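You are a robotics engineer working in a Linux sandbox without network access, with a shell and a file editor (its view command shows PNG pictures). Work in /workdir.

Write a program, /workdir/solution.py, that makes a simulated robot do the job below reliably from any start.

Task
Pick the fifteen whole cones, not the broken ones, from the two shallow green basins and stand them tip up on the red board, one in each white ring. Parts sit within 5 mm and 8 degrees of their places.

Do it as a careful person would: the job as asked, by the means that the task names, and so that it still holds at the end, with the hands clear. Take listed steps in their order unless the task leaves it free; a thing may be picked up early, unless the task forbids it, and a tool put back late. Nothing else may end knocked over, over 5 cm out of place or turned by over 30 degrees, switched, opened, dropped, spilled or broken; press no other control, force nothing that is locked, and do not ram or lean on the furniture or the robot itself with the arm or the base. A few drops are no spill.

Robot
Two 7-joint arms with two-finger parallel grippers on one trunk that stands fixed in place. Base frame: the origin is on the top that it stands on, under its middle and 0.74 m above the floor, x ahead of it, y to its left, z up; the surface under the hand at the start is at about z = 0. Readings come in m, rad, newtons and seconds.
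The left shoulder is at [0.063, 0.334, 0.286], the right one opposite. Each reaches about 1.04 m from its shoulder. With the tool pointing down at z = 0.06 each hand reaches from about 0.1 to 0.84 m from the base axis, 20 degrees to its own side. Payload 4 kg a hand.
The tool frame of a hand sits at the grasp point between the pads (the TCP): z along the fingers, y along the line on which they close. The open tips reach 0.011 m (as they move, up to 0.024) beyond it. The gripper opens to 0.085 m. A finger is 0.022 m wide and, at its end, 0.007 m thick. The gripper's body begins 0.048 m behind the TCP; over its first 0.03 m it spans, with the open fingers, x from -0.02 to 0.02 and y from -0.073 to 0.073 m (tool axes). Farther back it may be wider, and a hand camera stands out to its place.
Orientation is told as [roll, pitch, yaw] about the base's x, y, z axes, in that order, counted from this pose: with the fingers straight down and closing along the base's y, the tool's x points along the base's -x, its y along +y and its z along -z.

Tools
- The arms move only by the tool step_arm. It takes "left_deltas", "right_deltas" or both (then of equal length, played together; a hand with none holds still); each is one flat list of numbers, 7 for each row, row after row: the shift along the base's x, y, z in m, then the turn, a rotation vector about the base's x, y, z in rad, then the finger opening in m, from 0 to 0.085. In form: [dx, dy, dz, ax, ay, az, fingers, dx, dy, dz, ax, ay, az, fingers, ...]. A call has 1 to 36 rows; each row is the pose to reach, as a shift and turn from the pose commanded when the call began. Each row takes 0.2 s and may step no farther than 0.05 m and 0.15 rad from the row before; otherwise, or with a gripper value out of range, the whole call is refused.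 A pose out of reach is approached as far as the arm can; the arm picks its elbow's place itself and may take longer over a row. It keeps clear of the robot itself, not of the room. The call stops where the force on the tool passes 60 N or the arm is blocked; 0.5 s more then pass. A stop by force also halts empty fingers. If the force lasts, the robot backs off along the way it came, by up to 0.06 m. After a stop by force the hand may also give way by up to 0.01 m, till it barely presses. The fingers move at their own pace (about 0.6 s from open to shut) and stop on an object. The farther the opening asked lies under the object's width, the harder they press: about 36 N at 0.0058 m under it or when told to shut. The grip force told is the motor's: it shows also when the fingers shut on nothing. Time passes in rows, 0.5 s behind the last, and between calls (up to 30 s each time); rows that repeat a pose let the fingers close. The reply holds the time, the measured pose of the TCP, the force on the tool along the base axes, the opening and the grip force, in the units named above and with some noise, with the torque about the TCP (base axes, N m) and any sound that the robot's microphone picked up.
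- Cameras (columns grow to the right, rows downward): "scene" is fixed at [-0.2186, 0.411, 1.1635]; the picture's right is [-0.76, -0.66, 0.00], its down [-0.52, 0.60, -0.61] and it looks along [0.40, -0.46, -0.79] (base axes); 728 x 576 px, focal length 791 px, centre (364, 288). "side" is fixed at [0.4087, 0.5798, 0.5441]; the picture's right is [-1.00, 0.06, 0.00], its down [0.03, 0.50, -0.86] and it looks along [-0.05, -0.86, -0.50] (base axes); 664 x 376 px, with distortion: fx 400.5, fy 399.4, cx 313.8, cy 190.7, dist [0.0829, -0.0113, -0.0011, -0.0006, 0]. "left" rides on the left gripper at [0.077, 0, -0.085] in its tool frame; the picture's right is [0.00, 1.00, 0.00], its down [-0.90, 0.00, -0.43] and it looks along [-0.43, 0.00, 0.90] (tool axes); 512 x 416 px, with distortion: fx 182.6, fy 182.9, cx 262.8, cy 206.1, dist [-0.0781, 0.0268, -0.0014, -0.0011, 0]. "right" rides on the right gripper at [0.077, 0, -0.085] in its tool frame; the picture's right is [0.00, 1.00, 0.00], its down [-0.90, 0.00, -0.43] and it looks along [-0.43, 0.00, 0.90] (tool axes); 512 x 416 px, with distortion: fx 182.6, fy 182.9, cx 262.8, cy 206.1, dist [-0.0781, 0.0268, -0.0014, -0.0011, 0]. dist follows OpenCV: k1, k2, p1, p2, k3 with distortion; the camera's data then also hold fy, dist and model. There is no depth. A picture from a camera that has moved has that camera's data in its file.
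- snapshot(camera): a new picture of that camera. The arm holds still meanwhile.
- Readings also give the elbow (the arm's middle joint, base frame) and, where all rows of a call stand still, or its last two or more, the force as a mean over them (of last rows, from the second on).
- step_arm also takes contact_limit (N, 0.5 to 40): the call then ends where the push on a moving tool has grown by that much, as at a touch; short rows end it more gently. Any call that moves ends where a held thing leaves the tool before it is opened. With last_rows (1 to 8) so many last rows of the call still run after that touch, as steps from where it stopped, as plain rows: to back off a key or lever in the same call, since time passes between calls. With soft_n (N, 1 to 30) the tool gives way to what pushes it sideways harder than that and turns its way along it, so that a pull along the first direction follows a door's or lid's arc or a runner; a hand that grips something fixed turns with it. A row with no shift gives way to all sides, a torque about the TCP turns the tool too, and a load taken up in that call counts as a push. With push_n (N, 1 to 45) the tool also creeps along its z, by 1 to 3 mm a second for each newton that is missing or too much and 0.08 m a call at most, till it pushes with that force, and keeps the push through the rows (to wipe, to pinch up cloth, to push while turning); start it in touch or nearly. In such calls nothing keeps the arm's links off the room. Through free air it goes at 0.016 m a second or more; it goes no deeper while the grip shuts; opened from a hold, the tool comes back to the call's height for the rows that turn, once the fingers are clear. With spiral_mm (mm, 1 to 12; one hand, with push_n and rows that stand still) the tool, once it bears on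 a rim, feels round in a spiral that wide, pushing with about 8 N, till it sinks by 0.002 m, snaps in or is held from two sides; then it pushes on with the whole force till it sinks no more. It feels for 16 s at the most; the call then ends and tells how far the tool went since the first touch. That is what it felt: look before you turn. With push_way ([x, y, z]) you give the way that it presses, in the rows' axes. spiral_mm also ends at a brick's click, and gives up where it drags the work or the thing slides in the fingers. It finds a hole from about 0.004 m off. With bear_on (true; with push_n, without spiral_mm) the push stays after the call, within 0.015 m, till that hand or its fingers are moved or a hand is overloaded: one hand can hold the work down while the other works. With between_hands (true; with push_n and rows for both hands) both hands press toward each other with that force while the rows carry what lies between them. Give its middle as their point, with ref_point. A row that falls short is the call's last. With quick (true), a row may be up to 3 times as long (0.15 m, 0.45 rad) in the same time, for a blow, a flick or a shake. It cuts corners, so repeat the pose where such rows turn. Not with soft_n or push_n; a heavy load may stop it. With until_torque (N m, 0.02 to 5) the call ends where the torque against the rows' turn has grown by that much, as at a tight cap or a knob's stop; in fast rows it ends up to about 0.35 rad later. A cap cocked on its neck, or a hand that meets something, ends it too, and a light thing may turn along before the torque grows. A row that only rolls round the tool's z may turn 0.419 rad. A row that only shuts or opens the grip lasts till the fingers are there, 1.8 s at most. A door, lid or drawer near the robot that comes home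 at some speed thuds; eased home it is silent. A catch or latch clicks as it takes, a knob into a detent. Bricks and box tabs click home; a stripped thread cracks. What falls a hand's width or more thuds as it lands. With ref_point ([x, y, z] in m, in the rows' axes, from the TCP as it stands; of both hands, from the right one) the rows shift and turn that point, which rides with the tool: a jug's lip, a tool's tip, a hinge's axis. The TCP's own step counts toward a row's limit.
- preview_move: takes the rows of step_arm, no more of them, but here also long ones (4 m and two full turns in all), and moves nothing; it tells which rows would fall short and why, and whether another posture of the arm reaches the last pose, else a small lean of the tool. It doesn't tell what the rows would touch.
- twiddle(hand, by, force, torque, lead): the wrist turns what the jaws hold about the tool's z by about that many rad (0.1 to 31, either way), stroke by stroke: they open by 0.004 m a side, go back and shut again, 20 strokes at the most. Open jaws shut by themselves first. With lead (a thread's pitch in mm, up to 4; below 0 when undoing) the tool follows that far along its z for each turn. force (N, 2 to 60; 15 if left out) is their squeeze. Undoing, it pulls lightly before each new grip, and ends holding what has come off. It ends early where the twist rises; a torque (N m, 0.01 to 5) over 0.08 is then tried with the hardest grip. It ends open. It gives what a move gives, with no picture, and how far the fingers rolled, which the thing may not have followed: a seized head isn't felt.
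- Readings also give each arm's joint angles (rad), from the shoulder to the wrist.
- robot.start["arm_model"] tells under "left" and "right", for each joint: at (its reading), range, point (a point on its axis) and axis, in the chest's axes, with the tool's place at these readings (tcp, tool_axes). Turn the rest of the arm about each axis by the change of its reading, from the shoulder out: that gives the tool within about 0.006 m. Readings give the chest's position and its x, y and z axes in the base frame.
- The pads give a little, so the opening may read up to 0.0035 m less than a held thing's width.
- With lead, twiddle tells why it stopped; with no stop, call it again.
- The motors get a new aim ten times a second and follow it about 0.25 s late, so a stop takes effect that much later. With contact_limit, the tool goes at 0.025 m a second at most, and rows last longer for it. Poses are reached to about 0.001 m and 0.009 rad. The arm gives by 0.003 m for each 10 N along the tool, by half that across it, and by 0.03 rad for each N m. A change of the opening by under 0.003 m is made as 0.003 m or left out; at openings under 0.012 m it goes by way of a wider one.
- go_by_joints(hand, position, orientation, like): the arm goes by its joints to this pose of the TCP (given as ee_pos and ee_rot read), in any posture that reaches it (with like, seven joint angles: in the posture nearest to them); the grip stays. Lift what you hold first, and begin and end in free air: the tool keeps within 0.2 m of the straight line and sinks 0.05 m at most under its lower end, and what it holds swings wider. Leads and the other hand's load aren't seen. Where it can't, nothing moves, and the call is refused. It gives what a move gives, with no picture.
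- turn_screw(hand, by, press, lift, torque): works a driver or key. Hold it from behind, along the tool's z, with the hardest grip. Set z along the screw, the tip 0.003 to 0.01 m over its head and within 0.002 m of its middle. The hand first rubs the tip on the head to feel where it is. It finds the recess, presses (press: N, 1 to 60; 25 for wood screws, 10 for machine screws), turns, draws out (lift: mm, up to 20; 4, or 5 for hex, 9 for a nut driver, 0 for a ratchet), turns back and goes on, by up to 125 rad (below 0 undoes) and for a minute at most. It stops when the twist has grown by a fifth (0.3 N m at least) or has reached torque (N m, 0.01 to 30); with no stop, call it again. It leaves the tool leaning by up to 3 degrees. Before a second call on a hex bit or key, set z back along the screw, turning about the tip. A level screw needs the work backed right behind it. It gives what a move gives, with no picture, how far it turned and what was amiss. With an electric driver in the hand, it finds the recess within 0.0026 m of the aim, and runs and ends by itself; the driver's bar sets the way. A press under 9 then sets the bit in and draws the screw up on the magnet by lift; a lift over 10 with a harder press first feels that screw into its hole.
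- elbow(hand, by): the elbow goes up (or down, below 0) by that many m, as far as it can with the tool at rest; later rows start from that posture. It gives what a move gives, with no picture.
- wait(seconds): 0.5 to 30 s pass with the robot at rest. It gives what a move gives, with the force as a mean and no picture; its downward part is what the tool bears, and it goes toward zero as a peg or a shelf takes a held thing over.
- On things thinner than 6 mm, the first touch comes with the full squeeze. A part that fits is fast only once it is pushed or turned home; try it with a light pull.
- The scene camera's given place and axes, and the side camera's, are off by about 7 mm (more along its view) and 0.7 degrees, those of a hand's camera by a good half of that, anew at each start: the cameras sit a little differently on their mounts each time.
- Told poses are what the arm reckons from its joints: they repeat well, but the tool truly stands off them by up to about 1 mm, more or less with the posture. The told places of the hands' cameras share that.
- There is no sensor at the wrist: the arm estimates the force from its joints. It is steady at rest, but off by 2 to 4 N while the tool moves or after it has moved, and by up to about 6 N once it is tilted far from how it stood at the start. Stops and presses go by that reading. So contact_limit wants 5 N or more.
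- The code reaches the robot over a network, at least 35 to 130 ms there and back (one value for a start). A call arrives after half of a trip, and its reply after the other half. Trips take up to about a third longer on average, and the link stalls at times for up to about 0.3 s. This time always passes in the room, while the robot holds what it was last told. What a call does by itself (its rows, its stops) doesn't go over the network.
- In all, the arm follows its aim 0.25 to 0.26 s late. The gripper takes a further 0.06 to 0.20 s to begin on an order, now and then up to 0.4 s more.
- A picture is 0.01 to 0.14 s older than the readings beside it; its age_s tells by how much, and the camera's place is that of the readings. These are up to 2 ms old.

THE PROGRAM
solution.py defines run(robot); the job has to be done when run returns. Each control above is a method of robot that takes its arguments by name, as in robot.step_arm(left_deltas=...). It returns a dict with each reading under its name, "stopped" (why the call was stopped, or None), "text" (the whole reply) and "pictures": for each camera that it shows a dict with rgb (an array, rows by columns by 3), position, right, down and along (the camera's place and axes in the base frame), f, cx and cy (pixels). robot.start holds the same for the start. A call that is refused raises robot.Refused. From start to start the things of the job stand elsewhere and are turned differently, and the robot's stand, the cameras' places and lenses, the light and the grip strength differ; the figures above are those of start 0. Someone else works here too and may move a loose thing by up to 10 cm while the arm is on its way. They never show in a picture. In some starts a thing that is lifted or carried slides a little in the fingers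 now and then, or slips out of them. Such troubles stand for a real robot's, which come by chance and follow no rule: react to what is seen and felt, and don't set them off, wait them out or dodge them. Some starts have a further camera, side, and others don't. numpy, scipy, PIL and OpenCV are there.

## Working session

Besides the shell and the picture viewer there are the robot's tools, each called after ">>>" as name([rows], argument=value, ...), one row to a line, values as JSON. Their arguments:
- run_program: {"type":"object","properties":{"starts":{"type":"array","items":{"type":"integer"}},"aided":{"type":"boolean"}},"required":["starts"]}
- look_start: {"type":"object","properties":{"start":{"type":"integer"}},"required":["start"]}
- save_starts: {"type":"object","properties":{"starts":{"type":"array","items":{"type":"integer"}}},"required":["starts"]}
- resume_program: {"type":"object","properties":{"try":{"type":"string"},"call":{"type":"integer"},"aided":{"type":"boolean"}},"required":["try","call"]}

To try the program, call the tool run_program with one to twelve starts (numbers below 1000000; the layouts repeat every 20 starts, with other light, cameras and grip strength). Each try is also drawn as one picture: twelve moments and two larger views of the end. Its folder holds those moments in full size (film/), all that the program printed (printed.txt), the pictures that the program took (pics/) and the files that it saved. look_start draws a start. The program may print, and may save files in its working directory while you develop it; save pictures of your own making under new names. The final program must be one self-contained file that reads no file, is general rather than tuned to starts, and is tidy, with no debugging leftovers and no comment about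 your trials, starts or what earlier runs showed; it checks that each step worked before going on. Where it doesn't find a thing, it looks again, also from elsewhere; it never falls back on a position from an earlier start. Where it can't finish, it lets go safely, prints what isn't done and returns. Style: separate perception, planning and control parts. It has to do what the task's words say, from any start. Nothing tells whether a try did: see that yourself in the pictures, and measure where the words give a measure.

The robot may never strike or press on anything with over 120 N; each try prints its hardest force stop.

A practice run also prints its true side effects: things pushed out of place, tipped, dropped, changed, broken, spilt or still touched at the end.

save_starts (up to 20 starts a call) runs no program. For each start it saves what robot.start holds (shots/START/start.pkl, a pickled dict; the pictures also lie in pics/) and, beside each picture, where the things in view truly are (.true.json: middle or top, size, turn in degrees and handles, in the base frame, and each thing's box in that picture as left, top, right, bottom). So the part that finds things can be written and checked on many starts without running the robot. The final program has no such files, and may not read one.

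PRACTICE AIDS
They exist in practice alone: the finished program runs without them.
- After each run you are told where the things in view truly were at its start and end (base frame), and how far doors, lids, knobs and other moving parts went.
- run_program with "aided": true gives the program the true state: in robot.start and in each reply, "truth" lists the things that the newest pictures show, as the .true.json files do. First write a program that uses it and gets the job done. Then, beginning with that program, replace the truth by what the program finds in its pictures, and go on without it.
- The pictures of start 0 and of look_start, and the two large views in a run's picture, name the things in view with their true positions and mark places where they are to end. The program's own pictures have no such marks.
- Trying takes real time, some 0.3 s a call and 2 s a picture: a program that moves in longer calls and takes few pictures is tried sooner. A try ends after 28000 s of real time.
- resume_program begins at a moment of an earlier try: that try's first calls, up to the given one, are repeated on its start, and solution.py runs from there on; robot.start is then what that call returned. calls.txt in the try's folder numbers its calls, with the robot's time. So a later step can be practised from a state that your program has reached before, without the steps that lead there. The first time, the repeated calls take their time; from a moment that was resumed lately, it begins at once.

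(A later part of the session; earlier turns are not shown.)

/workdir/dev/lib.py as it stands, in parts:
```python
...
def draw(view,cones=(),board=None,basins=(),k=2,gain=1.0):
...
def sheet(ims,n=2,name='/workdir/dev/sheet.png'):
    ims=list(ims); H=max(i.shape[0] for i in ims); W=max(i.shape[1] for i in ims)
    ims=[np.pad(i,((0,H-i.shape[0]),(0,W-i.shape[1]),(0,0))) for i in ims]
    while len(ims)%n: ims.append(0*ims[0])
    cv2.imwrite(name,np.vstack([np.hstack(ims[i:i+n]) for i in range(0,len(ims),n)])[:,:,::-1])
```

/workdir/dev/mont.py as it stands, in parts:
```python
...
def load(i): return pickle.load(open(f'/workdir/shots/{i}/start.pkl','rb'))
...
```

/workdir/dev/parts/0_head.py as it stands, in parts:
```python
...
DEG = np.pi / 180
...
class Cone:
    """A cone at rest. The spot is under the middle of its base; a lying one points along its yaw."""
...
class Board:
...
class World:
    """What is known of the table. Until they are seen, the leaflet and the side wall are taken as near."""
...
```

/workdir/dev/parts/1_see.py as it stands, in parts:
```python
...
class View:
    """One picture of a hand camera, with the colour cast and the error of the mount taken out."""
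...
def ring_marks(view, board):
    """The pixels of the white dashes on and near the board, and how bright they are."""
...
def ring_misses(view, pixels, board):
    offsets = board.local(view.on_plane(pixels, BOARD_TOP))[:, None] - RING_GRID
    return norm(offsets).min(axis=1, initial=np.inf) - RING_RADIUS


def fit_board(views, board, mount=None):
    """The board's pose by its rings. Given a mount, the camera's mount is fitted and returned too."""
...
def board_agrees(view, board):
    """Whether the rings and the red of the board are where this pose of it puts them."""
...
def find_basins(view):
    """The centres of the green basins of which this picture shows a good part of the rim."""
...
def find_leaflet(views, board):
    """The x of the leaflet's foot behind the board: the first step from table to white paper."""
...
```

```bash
    def width(self):
        return float(self.read("grip_width"))

    def look(self):
        picture = self.robot.snapshot(camera=self.name)["pictures"][self.name]
        return View(picture, self.pose, self.width, self.mount, self.grey)

    def rows(self, poses):
        """The poses as shifts and turns from where the tool is."""
        here = self.pose
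        turns = Rotation.from_matrix(tool_axes(poses) @ tool_axes(here).T).as_rotvec()
        return np.column_stack([poses[:, :3] - here[:3], turns, np.full(len(poses), self.asked)])

    def call(self, method, rows, **options):
        return method(**{f"{self.name}_deltas": np.ravel(rows).tolist()}, **options)

    def step(self, rows, **options):
        """Plays the rows, and tells whether the robot stopped them short."""
        self.reading = self.call(self.robot.step_arm, rows, **options)
        return bool(self.reading["stopped"])

    @staticmethod
    def paced(path, stride=0.04, swing=0.13):
        """Poses along the path, one for each row."""
        axes = tool_axes(path)
        angles = Rotation.from_matrix(axes[1:] @ np.swapaxes(axes[:-1], 1, 2)).magnitude()
        effort = np.r_[0, np.cumsum(np.maximum(norm(np.diff(path[:, :3], axis=0)) / stride, angles / swing) + 1e-6)]
        marks = np.linspace(0, effort[-1], int(effort[-1]) + 2)[1:]
        return np.column_stack([np.interp(marks, effort, column) for column in path.T])

    def can_follow(self, path):
        reply = self.call(self.robot.preview_move, self.rows(path[1:]))
        return "every row is in reach" in reply["text"]

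    def follow(self, path, opening=None):
        self.asked = opening or self.asked
        poses = self.paced(path)
        while len(poses):
            rows = self.rows(poses[:36])
            jumps = np.r_[norm(np.diff(rows[:, 3:6], axis=0)) > 0.148, True]
            count = jumps.argmax() + 1
            if self.step(rows[:count]):
                raise Trouble(f"the {self.name} hand was stopped on its way: {self.reading['stopped']}")
            left = self.rows(poses[count - 1:count])[0]
            if norm(left[:3]) > 0.005 or norm(left[3:6]) > 0.04:
                raise Trouble(f"the {self.name} hand fell short of its way")
            poses = poses[count:]

    def rise(self, height=HOVER):
        here = self.pose
        if here[2] < height - 0.005:
            self.follow(np.array([here, at_height(here, height)]))

    def sink(self, goal, beyond=0.0):
        """Goes straight down to the goal, or a little beyond, until something is touched.
        Returns how far above the goal the tool ended."""
        for limit in (6, 8):
            above = self.pose[2] - goal[2]
            slow = np.arange(min(above - 0.001, 2 * beyond), -beyond - 1e-6, -0.001) if beyond else [0.0]
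            heights = np.r_[np.arange(above - 0.001, slow[0], -0.01), slow] if len(slow) else [-beyond]
            touched = self.step(self.rows(raised(goal, np.array(heights))), contact_limit=limit)
            if not touched or self.pose[2] - goal[2] < 0.004:
                break
        return self.pose[2] - goal[2]

    def set_fingers(self, opening):
        self.asked = opening
        self.step([0] * 6 + [opening])

    def holds(self):
        return self.width > self.asked + 0.0007 and self.read("finger_force") > 4

    def close_on(self, width):
        self.set_fingers(width - SQUEEZE)
        if not self.holds() or self.width > width + 0.004:
            raise Trouble(f"the fingers closed to {self.width:.4f} m, not on a cone of {width:.4f} m")

    def regrip(self):
        """Follows up on a cone that has slid to a thinner place, and checks that it is still held."""
        if self.read("finger_force") < 12:
            self.set_fingers(max(self.width - SQUEEZE, 0.0))
        if not self.holds():
            raise Trouble("the cone has slipped out of the fingers")
EOF
cat > parts/5_job.py <<'EOF'


# =============================================================================================
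# The job: look, choose the next cone, move it, and check the result
# =============================================================================================

SEATED = 0.003  # a standing cone this near the middle of a ring is left alone
MOST_STEPS = 110
MOST_TROUBLES = 25


class Job:
    def __init__(self, robot):
        self.robot = robot
        self.hand, self.idle = Hand(robot, "right"), Hand(robot, "left")
        self.world = World(wall=min(self.hand.pose[1], self.hand.arm.shoulder[1]) - 0.16)
        self.failures = []

    # --- getting about ---

    def planner(self):
        hand, idle = self.hand, self.idle
        return Planner(hand.arm, hand.q, hand.pose, self.world, idle.arm.balls(idle.q), self.failures)

    def travel(self, paths, opening=None):
        """Follows the first of the paths that the robot agrees to, and tells whether there was one."""
        for _, path in zip(range(6), paths):
            if self.hand.can_follow(path):
                self.hand.follow(path, opening)
                return True
        return False

    def rest(self):
        self.hand.rise(0.2)
        if not self.travel(self.planner().rests()):
            raise Trouble(f"the {self.hand.name} hand finds no way to its rest")

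    def change_hands(self):
        self.rest()
        self.hand, self.idle = self.idle, self.hand
        if not self.hand.calibrated:
            self.calibrate()

    # --- looking ---

    def view_of(self, target, distance=0.28, **options):
        """A picture of the target from above, or None if the hand can't get there."""
        if self.travel(self.planner().looks(np.array(target), distance, **options), 0.032):
            return self.hand.look()
        return None

    def views_of(self, target):
        """Two pictures of the target from different places, by whichever hand can take them."""
        for last in (False, True):
            views = [self.view_of(target + (shift, 0)) for shift in (-0.04, 0.04)]
            if all(views):
                return views
            if not last:
                self.change_hands()
        raise Trouble("neither hand can look at a part of the table")

    def search_board(self):
        """Looks along the table until the board is seen."""
        guesses = [self.world.board.centre] if self.world.board else []
        for target in guesses + [(0.33, y) for y in (-0.2, -0.35, -0.05, -0.5, 0.1)]:
            view = self.view_of(target, 0.3 if self.world.board else 0.38)
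            board = view and find_board(view)
            if board:
                self.world.board = board
                self.hand.grey = table_grey(view, board)
                return
        raise Trouble("the board is nowhere to be seen")

    def calibrate(self):
        """Finds how the camera sits on the hand, from pictures of the rings taken from several sides."""
        self.search_board()
        centre, views = self.world.board.centre, []
        line = centre - self.hand.arm.shoulder[:2]
        for turned, shift, distance in ((90, 0.04, 0.28), (90, -0.04, 0.2), (0, 0, 0.22), (-90, -0.04, 0.2), (-90, 0.04, 0.28)):
            heading = np.arctan2(line[1], line[0]) + turned * DEG
            views.append(self.view_of(centre + (shift, 0), distance, headings=heading + np.array([0, 0.3, -0.3])))
        views = [view for view in views if view]
        if len(views) < 3:
            raise Trouble("the board can't be looked at from enough sides")
        self.world.board, mount = fit_board(views, self.world.board, self.hand.mount)
        if not all(board_agrees(view, self.world.board) for view in views):
            raise Trouble("the pictures of the board don't agree")
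        self.hand.mount, self.hand.calibrated = mount, True

    def track_board(self, view):
        board, _ = fit_board([view], self.world.board)
        if norm(board.centre - self.world.board.centre) > 0.004 or not board_agrees(view, board):
            raise Trouble("the board isn't where it was")
        self.world.board = board

    def locate_basins(self, views):
        """The two basins nearest the board, looked for further afield if these pictures don't show both."""
        board = self.world.board.centre
        found = []
        for target in [None] + [board + (0, y) for y in (0.2, -0.2, 0.35, -0.35)]:
            if target is not None:
                views = [self.view_of(target, 0.38)]
            for basin in (basin for view in views if view for basin in find_basins(view)):
                if all(norm(basin - other) > BASIN_RADIUS for other in found):
                    found.append(basin)
            if len(found) >= 2:
                return sorted(found, key=lambda basin: norm(basin - board))[:2]
        raise Trouble("the two basins can't be seen")

    def survey(self):
        """Looks at the board and the basins afresh, and finds all cones in and around them."""
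        world = self.world
        self.hand.rise()
        if not self.hand.calibrated:
            self.calibrate()
        views = self.views_of(world.board.centre)
        if not board_agrees(views[0], fit_board(views, world.board)[0]):
            self.search_board()
            views = self.views_of(world.board.centre)
        world.board, _ = fit_board(views, world.board)
        world.leaflet = find_leaflet(views, world.board) or world.leaflet
        world.basins = self.locate_basins(views)
        world.wall = min(world.wall, min(basin[1] for basin in world.basins) - 0.22)
        areas = [(world.board.centre, views)]
        for index in np.argsort([norm(basin - self.hand.arm.shoulder[:2]) for basin in world.basins]):
            views = self.views_of(world.basins[index])
            rims = [rim for view in views for rim in find_basins(view) if norm(rim - world.basins[index]) < 0.05]
            if len(rims) < 2 or norm(rims[0] - rims[-1]) > 0.006:
                raise Trouble("a basin isn't where it was")
            world.basins[index] = np.mean(rims, axis=0)
            areas.append((world.basins[index], views))
        world.cones = []
        for centre, views in areas:
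            self.add_cones(views, centre)

    def add_cones(self, views, centre):
        """Adds the cones that these pictures show round the centre, leaving basins to their own pictures."""
        world = self.world

        def wanted(xy):
            elsewhere = [norm(xy - basin) < BASIN_RADIUS for basin in world.basins if basin is not centre]
            return world.in_job_area(xy) & (norm(xy - centre) < 0.22) & ~np.any(elsewhere, axis=0)

        silhouettes = Silhouettes(views, world)
        silhouettes.cones = list(world.cones)
        world.cones += silhouettes.discover(wanted)

    def recheck(self, spot):
        """Takes a picture and checks that the things round the spot are as they were thought to be.
        Returns the cones there, each with its place in this picture."""
        world, view = self.world, self.hand.look()
        if world.board.covers(spot):
            self.track_board(view)
        silhouettes = Silhouettes([view], world)
        found = silhouettes.confirm([cone for cone in world.cones if norm(cone.middle[:2] - spot) < 0.11])
        if silhouettes.discover(lambda xy: world.in_job_area(xy) & (norm(xy - spot) < 0.05)):
            raise Trouble("a cone has turned up where there was none")
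        return found

    # --- moving cones ---

    def update(self, old, new):
        self.world.cones[:] = [cone for cone in self.world.cones if cone is not old] + ([new] if new else [])

    def pick(self, grip):
        """From above the cone: checks it, grips it and lifts it. Returns the grip as made."""
        hand, cone = self.hand, grip.cone
        seen = self.recheck(cone.middle[:2])[cone]
        if not seen or norm(seen.middle - cone.middle) > 0.006:
            raise Trouble("the cone isn't where it was")
        if cone.standing:
            grip = replace(grip, cone=seen, pose=grip.pose_for(seen))
        if hand.sink(grip.pose) > 0.002:
            raise Trouble("the hand met something on its way down to the cone")
        hand.close_on(grip.width)
        self.update(cone, None)
        hand.rise()
        hand.regrip()
        return grip

    def put(self, grip, to_ring):
        """Carries the held cone to a free place and lets go of it there."""
        hand, world = self.hand, self.world
        for _, (target, path) in zip(range(6), self.planner().places(grip, to_ring, Clearance(world))):
            if self.travel([path]):
                break
        else:
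            raise Trouble("there is no way to a place for the cone")
        hand.regrip()
        if to_ring:
            self.track_board(hand.look())
            target.spot = min(world.board.rings, key=lambda ring: norm(ring - target.spot))
        if hand.sink(grip.pose_for(target), beyond=0.002) > 0.012:
            raise Trouble("the hand met something on its way down with the cone")
        hand.set_fingers(release_opening(grip))
        self.update(None, target)
        hand.rise()
        if to_ring:
            seen = self.recheck(target.spot)[target]
            if not seen:
                raise Trouble("the cone doesn't stand where it was put")
            self.update(target, seen)

    def unseated(self):
        return [cone for cone in self.world.cones if cone.whole and self.world.ring_miss(cone) > SEATED]

    def options(self):
        """What could be done next, most urgent first: (cone, family of grips, whether it goes to a ring)."""
        cones = sorted(self.unseated(), key=lambda cone: norm(cone.spot - self.world.board.centre))
        yield from ((cone, steep_grips, True) for cone in cones if cone.standing)
        for floor, family in product((BOARD_TOP, 0.0, BASIN_FLOOR), (raising_grips, shifting_grips)):
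            yield from ((cone, family, False) for cone in cones if not cone.standing and cone.floor == floor)

    def move_one(self):
        """Brings one cone a step nearer its ring, and tells whether this hand could."""
        planner = self.planner()
        for cone, family, to_ring in self.options():
            for _, (grip, path) in zip(range(3), planner.picks(cone, family, to_ring)):
                if self.travel([path], grip.opening):
                    self.failures.append(grip.pose)
                    self.put(self.pick(grip), to_ring)
                    self.failures.pop()
                    return True
        return False

    def let_go(self):
        """Sets down whatever the hand still holds, and lifts the hand clear."""
        hand = self.hand
        if hand.holds():
            hand.sink(at_height(hand.pose, PAD_END))
        if hand.asked < 0.025:
            hand.set_fingers(0.025)
        hand.rise()

    def work(self):
        self.hand, self.idle = self.idle, self.hand
        self.hand.rise(0.36)
        self.rest()
        self.hand, self.idle = self.idle, self.hand
        self.hand.rise(0.3)
        known, troubles = False, 0
        for _ in range(MOST_STEPS):
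            try:
                fresh = not known
                if fresh:
                    self.let_go()
                    self.survey()
                known = bool(self.unseated()) and (self.move_one() or self.change_hands() or self.move_one())
                if fresh and not known:
                    return
            except Trouble as trouble:
                print(f"Looking again: {trouble}.")
                known, troubles = False, troubles + 1
                if troubles > MOST_TROUBLES:
                    return

    def finish(self):
        self.let_go()
        self.rest()
        seated = sum(cone.whole and self.world.ring_miss(cone) < 0.005 for cone in self.world.cones)
        print(f"{seated} of {CONE_COUNT} whole cones stand in their rings.")


def run(robot):
    job = Job(robot)
    job.work()
    job.finish()
EOF
cat > parts/9_debug.py <<'EOF'


# ---- development only ----
import pickle, time, copy, traceback, sys
MODE = "@MODE@"
LOG = []
class Spy:
    def __init__(self, robot):
        self._r = robot; self.start = robot.start; self.Refused = robot.Refused; self.n = 0; self.t = 0; self.truth = []
    def __getattr__(self, name):
        f = getattr(self._r, name)
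        def g(**kw):
            r = f(**kw); self.n += 1; self.t = r.get('t', self.t)
            if name == 'snapshot': self.truth = r.get('truth', []); self.pic = r['pictures'][kw['camera']]
            if name == 'preview_move' and 'every row' not in r['text']: print('    preview:', r['text'][:200])
            if name != 'snapshot' and name != 'preview_move':
                LOG.append(dict(kind=name, n=self.n, kw=kw, reply={k: v for k, v in r.items() if k not in ('pictures', 'truth')}))
            return r
        return g
def _trace(cls, name, after):
    f = getattr(cls, name)
    def g(self, *a, **k):
        r = f(self, *a, **k); after(self, r, *a, **k); return r
    setattr(cls, name, g)
def mm(v): return np.round(np.array(v) * 1000, 1)
def near(spy, p):
    T = [t for t in spy.truth if 'cone' in t['name'] and 'leaf' not in t['name']]
    if not T: return ''
    t = min(T, key=lambda t: norm(t['centre'] - p)); return f"err {mm(p - t['centre'])} {t['name'][0]} tilt {t['tilt']}"
def _look(h, v):
    p = dict(h.robot.pic); p['rgb'] = cv2.imencode('.png', p['rgb'])[1]
    LOG.append(dict(kind='look', n=h.robot.n, hand=h.name, pic=p, pose=h.pose, width=h.width, mount=h.mount, grey=h.grey,
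                    truth=h.robot.truth, world=dump(JOB.world), by=[f.name for f in traceback.extract_stack()[-6:-2]]))
def dump(w):
    return dict(board=w.board and (w.board.centre, w.board.yaw), basins=list(w.basins), leaflet=w.leaflet, wall=w.wall,
                cones=[(c.spot, c.floor, c.standing, c.yaw, c.whole) for c in w.cones])
_trace(Hand, 'look', _look)
def say(o, *a): print(f"[{o.robot.n} {o.robot.t:.0f}s]", *a)
def _survey(j, r):
    w = j.world; LOG.append(dict(kind='world', n=j.robot.n, world=dump(w), q={h.name: h.q for h in (j.hand, j.idle)}, hand=j.hand.name))
    say(j, 'survey', mm(w.board.centre), round(w.board.yaw / DEG, 1), mm(w.basins).tolist(), round(w.leaflet, 3), 'whole', sum(c.whole for c in w.cones),
        'broken', sum(not c.whole for c in w.cones), 'standing', sum(c.standing for c in w.cones), [float(mm(w.ring_miss(c))) for c in w.cones if c.standing])
    if MODE == 'survey': raise StopIteration
_trace(Job, 'survey', _survey)
_trace(Job, 'calibrate', lambda j, r: say(j, 'mount', j.hand.name, mm(j.hand.mount), j.hand.grey.round()))
_trace(Job, 'pick', lambda j, g, *a: say(j, j.hand.name, 'pick', 'S' if g.cone.standing else 'R' if g.upright else 'T', mm(g.cone.middle[:2]), (g.pose[3:] / DEG).round(),
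       'w', mm(g.width), mm(j.hand.width), j.hand.read('finger_force'), near(j.robot, g.cone.middle)))
_trace(Hand, 'sink', lambda h, r, goal, beyond=0: beyond and say(h, '   down', mm(goal[:2]), (goal[3:] / DEG).round(), mm(r), 'w', mm(h.width), h.read('finger_force'), h.read('wrist_force')))
_trace(Job, 'put', lambda j, r, g, ring: ring and say(j, '   miss', mm(j.world.ring_miss(j.world.cones[-1])), near(j.robot, j.world.cones[-1].middle)))
def run(robot):
    global JOB
    t0 = time.time(); c0 = time.process_time()
    JOB = Job(Spy(robot))
    try:
        JOB.work(); JOB.finish()
    except StopIteration: pass
    except Exception: traceback.print_exc(file=sys.stdout)
    print('real', round(time.time() - t0), 'cpu', round(time.process_time() - c0), 'robot', JOB.robot.t)
    pickle.dump(LOG, open('log.pkl', 'wb'))
EOF
cat > build.sh <<'EOF'
#!/bin/bash
cd /workdir/dev/parts
cat [0-8]*.py > /workdir/solution.py
if [ -n "$1" ]; then sed "s/@MODE@/$1/" 9_debug.py >> /workdir/solution.py; fi
python3 -m py_compile /workdir/solution.py && rm -rf /workdir/__pycache__; wc -l /workdir/solution.py
EOF
chmod +x build.sh; ./build.sh survey
```

```text
1410 /workdir/solution.py
```

>>> run_program(starts=[0], aided=true)

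```text
start 0: the program ran to its end; ended at 420 s after 635 calls; force stops 0; side effects: none; picture: runs/006_start0/film.png
truly, at the start (base frame, m): whole cone middle [0.245, 0.125, 0.01], turned -76.0 degrees; whole cone middle [0.224, 0.007, 0.01], turned -106.0 degrees; whole cone middle [0.292, 0.022, 0.01], turned 0.0 degrees; whole cone middle [0.304, -0.031, 0.01], turned 14.0 degrees; whole cone middle [0.304, 0.082, 0.01], turned 129.0 degrees; whole cone middle [0.307, 0.144, 0.01], turned -8.0 degrees; whole cone middle [0.361, 0.096, 0.01], turned -90.0 degrees; whole cone middle [0.364, 0.02, 0.01], turned 50.0 degrees; whole cone middle [0.209, -0.531, 0.01], turned -24.0 degrees; whole cone middle [0.192, -0.585, 0.01], turned -176.0 degrees; whole cone middle [0.269, -0.66, 0.01], turned 75.0 degrees; whole cone middle [0.267, -0.582, 0.01], turned 100.0 degrees; whole cone middle [0.347, -0.582, 0.01], turned 166.0 degrees; whole cone middle [0.263, -0.503, 0.01], turned -72.0 degrees; whole cone middle [0.323, -0.641, 0.01], turned 98.0 degrees; broken cone middle [0.317, -0.517, 0.012], turned 87.0 degrees
truly, at the end (base frame, m): whole cone middle [0.245, 0.125, 0.01], turned -76.0 degrees; whole cone middle [0.224, 0.007, 0.01], turned -106.0 degrees; whole cone middle [0.292, 0.022, 0.01], turned 0.0 degrees; whole cone middle [0.304, -0.031, 0.01], turned 14.0 degrees; whole cone middle [0.304, 0.082, 0.01], turned 129.0 degrees; whole cone middle [0.307, 0.144, 0.01], turned -8.0 degrees; whole cone middle [0.361, 0.096, 0.01], turned -90.0 degrees; whole cone middle [0.364, 0.02, 0.01], turned 50.0 degrees; whole cone middle [0.209, -0.531, 0.01], turned -24.0 degrees; whole cone middle [0.192, -0.585,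 0.01], turned -176.0 degrees; whole cone middle [0.269, -0.66, 0.01], turned 75.0 degrees; whole cone middle [0.267, -0.582, 0.01], turned 100.0 degrees; whole cone middle [0.347, -0.582, 0.01], turned 166.0 degrees; whole cone middle [0.263, -0.503, 0.01], turned -72.0 degrees; whole cone middle [0.323, -0.641, 0.01], turned 98.0 degrees; broken cone middle [0.317, -0.517, 0.012], turned 87.0 degrees
 rad; another posture of the arm reaches the last pose)
    preview: right hand would fall short: row 15, 16, 17, 18, 19, 20 (row 15: joint 6, 7 at its end (1 is at the shoulder); short by 0.001 m and 1.134 rad; another posture of the arm reaches the last pose)
    preview: right hand would fall short: row 14, 15, 16, 17, 18, 19 (row 14: joint 6, 7 at its end (1 is at the shoulder); short by 0.002 m and 1.204 rad; another posture of the arm reaches the last pose)
    preview: right hand would fall short: row 16, 17, 18, 19, 20 (row 16: joint 6, 7 at its end (1 is at the shoulder); short by 0.001 m and 1.309 rad; another posture of the arm reaches the last pose)
    preview: right hand would fall short: row 15, 16, 17, 18, 19, 20 (row 15: joint 6, 7 at its end (1 is at the shoulder); short by 0.001 m and 1.309 rad; another posture of the arm reaches the last pose)
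    preview: right hand would fall short: row 14, 15, 16, 17, 18, 19 (row 14: joint 6, 7 at its end (1 is at the shoulder); short by 0.001 m and 1.344 rad; another posture of the arm reaches the last pose)
    preview: right hand would fall short: row 16, 17, 18, 19, 20 (row 16: joint 6, 7 at its end (1 is at the shoulder); short by 0.003 m and 2.548 rad; another posture of the arm reaches the last pose)
    preview: right hand would fall short: row 15, 16, 17, 18, 19, 20 (row 15: joint 6, 7 at its end (1 is at the shoulder); short by 0.002 m and 2.496 rad; another posture of the arm reaches the last pose)
    preview: right hand would fall short: row 14, 15, 16, 17, 18, 19, 20 (row 14: joint 6, 7 at its end (1 is at the shoulder); short by 0.003 m and 2.461 rad; another posture of the arm reaches the last pose)
    preview: right hand would fall short: row 16, 17, 18, 19, 20 (row 16: joint 6, 7 at its end (1 is at the shoulder); short by 0.003 m and 2.426 rad; another posture of the arm reaches the last pose)
    preview: right hand would fall short: row 14, 15, 16, 17, 18, 19, 20 (row 14: joint 6, 7 at its end (1 is at the shoulder); short by 0.002 m and 2.321 rad; another posture of the arm reaches the last pose)
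    preview: right hand would fall short: row 15, 16, 17, 18, 19, 20 (row 15: joint 6, 7 at its end (1 is at the shoulder); short by 0.002 m and 2.339 rad; another posture of the arm reaches the last pose)
[609 392s] mount right [ 2.6  8.6 -0.6 -6.   4.4  1. ] [90. 95. 97.]
Looking again: a basin isn't where it was.
0 of 15 whole cones stand in their rings.
real 455 cpu 64 robot 419.6
```

```bash
cd /workdir; cut -c1-230 runs/006_start0/printed.txt | head -50; cat > dev/rl.py <<'EOF'
from lib import *
import pickle,glob
def runlog(name):
    return pickle.load(open(glob.glob(f'/workdir/runs/{name}*/log.pkl')[0],'rb'))
def mkview(e,mount=None,grey=None):
    p=dict(e['pic']); p['rgb']=cv2.imdecode(p['rgb'],1)
    return View(p,e['pose'],e['width'],e['mount'] if mount is None else mount,e['grey'] if grey is None else grey)
def mkworld(d):
    return World(d['board'] and Board(*d['board']),d['basins'],[Cone(*c) for c in d['cones']],d['leaflet'],d['wall'])
def mm(v): return np.round(np.array(v)*1000,1)
EOF
cd dev; python3 - <<'EOF'
from rl import *
L=runlog('006')
for e in L[:45]:
    if e['kind']=='look': print(e['n'],'look',e['by'],e['pose'][:3].round(3),(e['pose'][3:]/DEG).round())
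    elif 'reply' in e: h=[k for k in e['kw'] if 'deltas' in k][0][:-7]; print(e['n'],h,len(e['kw'][h+'_deltas'])//7,e['reply'][h+'_ee_pos'],e['reply'][h+'_joint angles'],e['reply'][h+'_elbow'])
EOF
```

```text
Looking again: the pictures of the board don't agree.
Looking again: the pictures of the board don't agree.
Looking again: the pictures of the board don't agree.
    preview: right hand would fall short: row 18, 19, 20 (row 18: joint 6, 7 at its end (1 is at the shoulder); short by 0.001 m and 0.576 rad; another posture of the arm reaches the last pose)
    preview: right hand would fall short: row 17, 18, 19, 20 (row 17: joint 6, 7 at its end (1 is at the shoulder); short by 0.001 m and 0.576 rad; another posture of the arm reaches the last pose)
    preview: right hand would fall short: row 15, 16, 17, 18, 19 (row 15: joint 6, 7 at its end (1 is at the shoulder); short by 0.001 m and 0.82 rad; another posture of the arm reaches the last pose)
    preview: right hand would fall short: row 18, 19, 20 (row 18: joint 6, 7 at its end (1 is at the shoulder); short by 0.001 m and 0.82 rad; another posture of the arm reaches the last pose)
    preview: right hand would fall short: row 17, 18, 19, 20 (row 17: joint 6, 7 at its end (1 is at the shoulder); short by 0.002 m and 0.75 rad; another posture of the arm reaches the last pose)
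    preview: right hand would fall short: row 15, 16, 17, 18, 19 (row 15: joint 6, 7 at its end (1 is at the shoulder); short by 0.001 m and 0.96 rad; another posture of the arm reaches the last pose)
    preview: right hand would fall short: row 16, 17, 18, 19, 20 (row 16: joint 6, 7 at its end (1 is at the shoulder); short by 0.003 m and 2.548 rad; another posture of the arm reaches the last pose)
    preview: right hand would fall short: row 15, 16, 17, 18, 19, 20 (row 15: joint 6, 7 at its end (1 is at the shoulder); short by 0.003 m and 2.478 rad; another posture of the arm reaches the last pose)
    preview: right hand would fall short: row 14, 15, 16, 17, 18, 19, 20 (row 14: joint 6, 7 at its end (1 is at the shoulder); short by 0.002 m and 2.443 rad; another posture of the arm reaches the last pose)
    preview: right hand would fall short: row 16, 17, 18, 19, 20 (row 16: joint 6, 7 at its end (1 is at the shoulder); short by 0.003 m and 2.391 rad; another posture of the arm reaches the last pose)
    preview: right hand would fall short: row 14, 15, 16, 17, 18, 19, 20 (row 14: joint 6, 7 at its end (1 is at the shoulder); short by 0.002 m and 2.304 rad; another posture of the arm reaches the last pose)
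    preview: right hand would fall short: row 15, 16, 17, 18, 19, 20 (row 15: joint 6, 7 at its end (1 is at the shoulder); short by 0.002 m and 2.321 rad; another posture of the arm reaches the last pose)
Looking again: the pictures of the board don't agree.
    preview: right hand would fall short: row 18, 19, 20 (row 18: joint 6, 7 at its end (1 is at the shoulder); short by 0.001 m and 0.576 rad; another posture of the arm reaches the last pose)
    preview: right hand would fall short: row 17, 18, 19, 20 (row 17: joint 6, 7 at its end (1 is at the shoulder); short by 0.001 m and 0.576 rad; another posture of the arm reaches the last pose)
    preview: right hand would fall short: row 15, 16, 17, 18, 19 (row 15: joint 6, 7 at its end (1 is at the shoulder); short by 0.001 m and 0.82 rad; another posture of the arm reaches the last pose)
    preview: right hand would fall short: row 18, 19, 20 (row 18: joint 6, 7 at its end (1 is at the shoulder); short by 0.001 m and 0.82 rad; another posture of the arm reaches the last pose)
    preview: right hand would fall short: row 17, 18, 19, 20 (row 17: joint 6, 7 at its end (1 is at the shoulder); short by 0.002 m and 0.75 rad; another posture of the arm reaches the last pose)
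    preview: right hand would fall short: row 15, 16, 17, 18, 19 (row 15: joint 6, 7 at its end (1 is at the shoulder); short by 0.001 m and 0.96 rad; another posture of the arm reaches the last pose)
    preview: right hand would fall short: row 16, 17, 18, 19, 20 (row 16: joint 6, 7 at its end (1 is at the shoulder); short by 0.003 m and 2.548 rad; another posture of the arm reaches the last pose)
    preview: right hand would fall short: row 15, 16, 17, 18, 19, 20 (row 15: joint 6, 7 at its end (1 is at the shoulder); short by 0.002 m and 2.478 rad; another posture of the arm reaches the last pose)
    preview: right hand would fall short: row 14, 15, 16, 17, 18, 19, 20 (row 14: joint 6, 7 at its end (1 is at the shoulder); short by 0.002 m and 2.443 rad; another posture of the arm reaches the last pose)
    preview: right hand would fall short: row 16, 17, 18, 19, 20 (row 16: joint 6, 7 at its end (1 is at the shoulder); short by 0.003 m and 2.409 rad; another posture of the arm reaches the last pose)
    preview: right hand would fall short: row 14, 15, 16, 17, 18, 19, 20 (row 14: joint 6, 7 at its end (1 is at the shoulder); short by 0.001 m and 2.304 rad; another posture of the arm reaches the last pose)
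    preview: right hand would fall short: row 15, 16, 17, 18, 19, 20 (row 15: joint 6, 7 at its end (1 is at the shoulder); short by 0.002 m and 2.321 rad; another posture of the arm reaches the last pose)
Looking again: the pictures of the board don't agree.
    preview: right hand would fall short: row 18, 19, 20 (row 18: joint 6, 7 at its end (1 is at the shoulder); short by 0.001 m and 0.576 rad; another posture of the arm reaches the last pose)
    preview: right hand would fall short: row 17, 18, 19, 20 (row 17: joint 6, 7 at its end (1 is at the shoulder); short by 0.001 m and 0.576 rad; another posture of the arm reaches the last pose)
    preview: right hand would fall short: row 15, 16, 17, 18, 19 (row 15: joint 6, 7 at its end (1 is at the shoulder); short by 0.001 m and 0.82 rad; another posture of the arm reaches the last pose)
    preview: right hand would fall short: row 17, 18, 19, 20 (row 17: joint 6, 7 at its end (1 is at the shoulder); short by 0.002 m and 0.75 rad; another posture of the arm reaches the last pose)
    preview: right hand would fall short: row 15, 16, 17, 18, 19 (row 15: joint 6, 7 at its end (1 is at the shoulder); short by 0.001 m and 0.96 rad; another posture of the arm reaches the last pose)
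    preview: right hand would fall short: row 18, 19, 20 (row 18: joint 6, 7 at its end (1 is at the shoulder); short by 0.001 m and 0.908 rad; another posture of the arm reaches the last pose)
    preview: right hand would fall short: row 16, 17, 18, 19, 20 (row 16: joint 6, 7 at its end (1 is at the shoulder); short by 0.003 m and 2.548 rad; another posture of the arm reaches the last pose)
    preview: right hand would fall short: row 15, 16, 17, 18, 19, 20 (row 15: joint 6, 7 at its end (1 is at the shoulder); short by 0.002 m and 2.478 rad; another posture of the arm reaches the last pose)
    preview: right hand would fall short: row 14, 15, 16, 17, 18, 19, 20 (row 14: joint 6, 7 at its end (1 is at the shoulder); short by 0.002 m and 2.443 rad; another posture of the arm reaches the last pose)
    preview: right hand would fall short: row 16, 17, 18, 19, 20 (row 16: joint 6, 7 at its end (1 is at the shoulder); short by 0.003 m and 2.409 rad; another posture of the arm reaches the last pose)
    preview: right hand would fall short: row 14, 15, 16, 17, 18, 19, 20 (row 14: joint 6, 7 at its end (1 is at the shoulder); short by 0.001 m and 2.304 rad; another posture of the arm reaches the last pose)
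    preview: right hand would fall short: row 15, 16, 17, 18, 19, 20 (row 15: joint 6, 7 at its end (1 is at the shoulder); short by 0.002 m and 2.321 rad; another posture of the arm reaches the last pose)
Looking again: the pictures of the board don't agree.
    preview: right hand would fall short: row 18, 19, 20 (row 18: joint 6, 7 at its end (1 is at the shoulder); short by 0.001 m and 0.576 rad; another posture of the arm reaches the last pose)
    preview: right hand would fall short: row 17, 18, 19, 20 (row 17: joint 6, 7 at its end (1 is at the shoulder); short by 0.001 m and 0.576 rad; another posture of the arm reaches the last pose)
    preview: right hand would fall short: row 15, 16, 17, 18, 19 (row 15: joint 6, 7 at its end (1 is at the shoulder); short by 0.001 m and 0.82 rad; another posture of the arm reaches the last pose)
    preview: right hand would fall short: row 18, 19, 20 (row 18: joint 6, 7 at its end (1 is at the shoulder); short by 0.001 m and 0.82 rad; another posture of the arm reaches the last pose)
    preview: right hand would fall short: row 17, 18, 19, 20 (row 17: joint 6, 7 at its end (1 is at the shoulder); short by 0.002 m and 0.75 rad; another posture of the arm reaches the last pose)
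    preview: right hand would fall short: row 15, 16, 17, 18, 19 (row 15: joint 6, 7 at its end (1 is at the shoulder); short by 0.001 m and 0.96 rad; another posture of the arm reaches the last pose)
    preview: right hand would fall short: row 16, 17, 18, 19, 20 (row 16: joint 6, 7 at its end (1 is at the shoulder); short by 0.003 m and 2.548 rad; another posture of the arm reaches the last pose)
    preview: right hand would fall short: row 15, 16, 17, 18, 19, 20 (row 15: joint 6, 7 at its end (1 is at the shoulder); short by 0.003 m and 2.478 rad; another posture of the arm reaches the last pose)
1 left 2 [0.5415, -0.0488, 0.3596] [0.634, 0.859, -0.169, 0.372, 0.136, 1.915, 2.442] [0.319, 0.1462, 0.5621]
3 left 17 [0.2288, 0.4995, 0.4202] [-0.211, -0.211, 0.431, 1.662, 0.089, 1.674, 2.215] [-0.025, 0.3179, 0.6979]
5 right 13 [0.3292, -0.1345, 0.2952] [0.641, 0.086, 0.021, 1.81, -0.005, 1.25, -2.187] [0.0919, -0.3131, 0.7049]
6 look ['g', 'calibrate', 'search_board', 'view_of'] [ 0.329 -0.134  0.295] [-90.  -0.  -0.]
8 right 24 [0.3739, -0.328, 0.1949] [0.093, 0.164, 0.105, 2.082, -0.024, 0.901, 1.538] [0.129, -0.329, 0.7011]
9 look ['survey', 'g', 'calibrate', 'view_of'] [ 0.374 -0.328  0.195] [87.  0. -0.]
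11 right 5 [0.3299, -0.3185, 0.1149] [0.026, 0.257, -0.021, 2.337, 0.019, 0.548, 2.042] [0.167, -0.333, 0.6931]
12 look ['survey', 'g', 'calibrate', 'view_of'] [ 0.33  -0.318  0.115] [121.   0.   0.]
14 right 13 [0.3139, -0.2772, 0.1472] [0.552, 0.323, 0.337, 2.128, -0.021, 0.955, 0.328] [0.178, -0.2642, 0.6841]
15 look ['survey', 'g', 'calibrate', 'view_of'] [ 0.314 -0.277  0.147] [31. -0. 15.]
17 right 18 [0.3004, -0.1978, 0.1146] [1.08, 0.304, 0.714, 2.346, -0.351, 0.59, -1.726] [0.1269, -0.2193, 0.6861]
18 look ['survey', 'g', 'calibrate', 'view_of'] [ 0.3   -0.198  0.115] [-93.   0.  -0.]
20 right 3 [0.3612, -0.2001, 0.195] [0.997, 0.216, 0.716, 2.065, -0.187, 0.918, -1.504] [0.1171, -0.2552, 0.696]
21 look ['survey', 'g', 'calibrate', 'view_of'] [ 0.361 -0.2    0.195] [-76.   0.   0.]
23 right 2 [0.3351, -0.1957, 0.2159] [1.126, 0.126, 0.75, 2.079, -0.096, 0.976, -1.899] [0.0908, -0.282, 0.703]
24 look ['g', 'calibrate', 'search_board', 'view_of'] [ 0.335 -0.196  0.216] [-90.  -0.  -0.]
26 right 24 [0.3736, -0.3278, 0.1946] [0.422, 0.168, 0.478, 2.096, -0.093, 0.901, 1.62] [0.1291, -0.3059, 0.7001]
27 look ['survey', 'g', 'calibrate', 'view_of'] [ 0.374 -0.328  0.195] [86.  0.  0.]
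29 right 5 [0.3307, -0.3185, 0.115] [0.328, 0.258, 0.353, 2.349, -0.176, 0.552, 2.276] [0.1662, -0.2999, 0.692]
30 look ['survey', 'g', 'calibrate', 'view_of'] [ 0.331 -0.318  0.115] [121.  -0.  -0.]
32 right 13 [0.3136, -0.2773, 0.147] [0.897, 0.387, 0.803, 2.136, -0.199, 0.983, 0.565] [0.168, -0.2072, 0.6739]
33 look ['survey', 'g', 'calibrate', 'view_of'] [ 0.314 -0.277  0.147] [31. -0. 15.]
35 right 17 [0.301, -0.1973, 0.1154] [1.484, 0.553, 1.367, 2.353, -0.77, 0.826, -1.204] [0.09, -0.1052, 0.641]
36 look ['survey', 'g', 'calibrate', 'view_of'] [ 0.301 -0.197  0.115] [-94.   0.  -0.]
38 right 3 [0.3626, -0.2008, 0.1952] [1.431, 0.44, 1.4, 2.072, -0.508, 1.051, -1.108] [0.0962, -0.1479, 0.6639]
39 look ['survey', 'g', 'calibrate', 'view_of'] [ 0.363 -0.201  0.195] [-76.   0.   0.]
41 right 2 [0.3344, -0.1955, 0.2151] [1.655, 0.443, 1.623, 2.094, -0.494, 1.122, -1.358] [0.057, -0.1429, 0.663]
42 look ['g', 'calibrate', 'search_board', 'view_of'] [ 0.334 -0.196  0.215] [-89.   0.  -0.]
44 right 24 [0.3736, -0.328, 0.1944] [0.707, 0.19, 0.824, 2.11, -0.178, 0.902, 1.724] [0.1291, -0.2809, 0.698]
45 look ['survey', 'g', 'calibrate', 'view_of'] [ 0.374 -0.328  0.194] [86. -0.  0.]
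47 right 5 [0.3298, -0.3193, 0.1154] [0.553, 0.279, 0.625, 2.356, -0.295, 0.574, 2.407] [0.1651, -0.273, 0.6888]
48 look ['survey', 'g', 'calibrate', 'view_of'] [ 0.33  -0.319  0.115] [121.   0.   0.]
50 right 13 [0.3135, -0.2769, 0.1467] [1.103, 0.499, 1.136, 2.147, -0.367, 1.037, 0.801] [0.1611, -0.1499, 0.6519]
51 look ['survey', 'g', 'calibrate', 'view_of'] [ 0.314 -0.277  0.147] [31.  0. 15.]
53 right 15 [0.3114, -0.192, 0.1112] [1.325, 0.955, 1.497, 2.103, -0.84, 1.389, -0.731] [0.155, 0.0042, 0.524]
54 look ['survey', 'g', 'calibrate', 'view_of'] [ 0.311 -0.192  0.111] [-76. -15.  -0.]
56 right 4 [0.3808, -0.1989, 0.1956] [1.391, 0.86, 1.775, 2.021, -0.85, 1.422, -0.981] [0.131, -0.0149, 0.556]
57 look ['survey', 'g', 'calibrate', 'view_of'] [ 0.381 -0.199  0.196] [-94.   0.   0.]
59 right 4 [0.3684, -0.2061, 0.2143] [1.4, 0.915, 1.913, 2.025, -0.846, 1.543, -1.356] [0.1312, 0.0, 0.5381]
60 look ['g', 'calibrate', 'search_board', 'view_of'] [ 0.368 -0.206  0.214] [-120.    0.    0.]
68 right 16 [0.33, -0.315, 0.115] [0.953, 1.33, 2.073, 2.367, -1.042, 1.728, -2.646] [0.309, -0.004, 0.3801]
69 look ['survey', 'g', 'calibrate', 'view_of'] [ 0.33  -0.315  0.115] [121.   0.   0.]
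77 right 20 [0.3295, -0.1944, 0.1115] [1.241, 1.025, 1.555, 2.075, -0.915, 1.501, -0.878] [0.189, 0.009, 0.4991]
78 look ['survey', 'g', 'calibrate', 'view_of'] [ 0.33  -0.194  0.112] [-92. -15.  -0.]
80 right 3 [0.3783, -0.195, 0.195] [1.393, 0.901, 1.808, 2.023, -0.873, 1.468, -0.942] [0.132, -0.0041, 0.5431]
```

```bash
cd /workdir/dev; cat > t1.py <<'EOF'
from rl import *
L=[e for e in runlog('006') if e['kind']=='look']
vs=[mkview(e) for e in L[1:6]]
w=mkworld(L[1]['world']); b,m=fit_board(vs,w.board,np.zeros(6)); print(b,mm(m))
ims=[]
for v in vs:
    px,_=ring_marks(v,b); r=ring_misses(v,px,b)
    print(board_agrees(v,b),len(px),np.mean(np.abs(r)<.003),mm(np.median(r)),mm(fit_board([v],b)[0].centre-b.centre),find_basins(v),find_leaflet([v],b))
    im=draw(v,(),b,find_basins(v),gain=1.2); 
    im2=(np.dstack([v.red,v.green,v.tan])*200).astype(np.uint8); im2[tuple(px.astype(int).T[::-1])]=255
    ims+=[cv2.resize(im[:520],None,fx=.75,fy=.75),cv2.resize(im2[:260],None,fx=1.5,fy=1.5)]
sheet(ims)
EOF
python3 t1.py
```

```text
Board(centre=array([ 0.33498932, -0.26118316]), yaw=np.float64(1.5662413331752325)) [33.   7.  -6.1  3.3 -4.3 -2.5]
False 2569 0.3452705332814325 2.2 [1.2 4.1] [] 0.4354896420941696
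False 3885 0.33204633204633205 3.9 [-2.3 11.4] [] None
False 3739 0.3297673174645627 2.3 [ 0.8 -3.6] [] None
True 4844 0.9931874483897605 -0.3 [-0.2  0.2] [] 0.4766896420941697
True 2947 0.9755683746182559 -0.2 [ 0.7 -0.1] [] 0.5534896420941697
```

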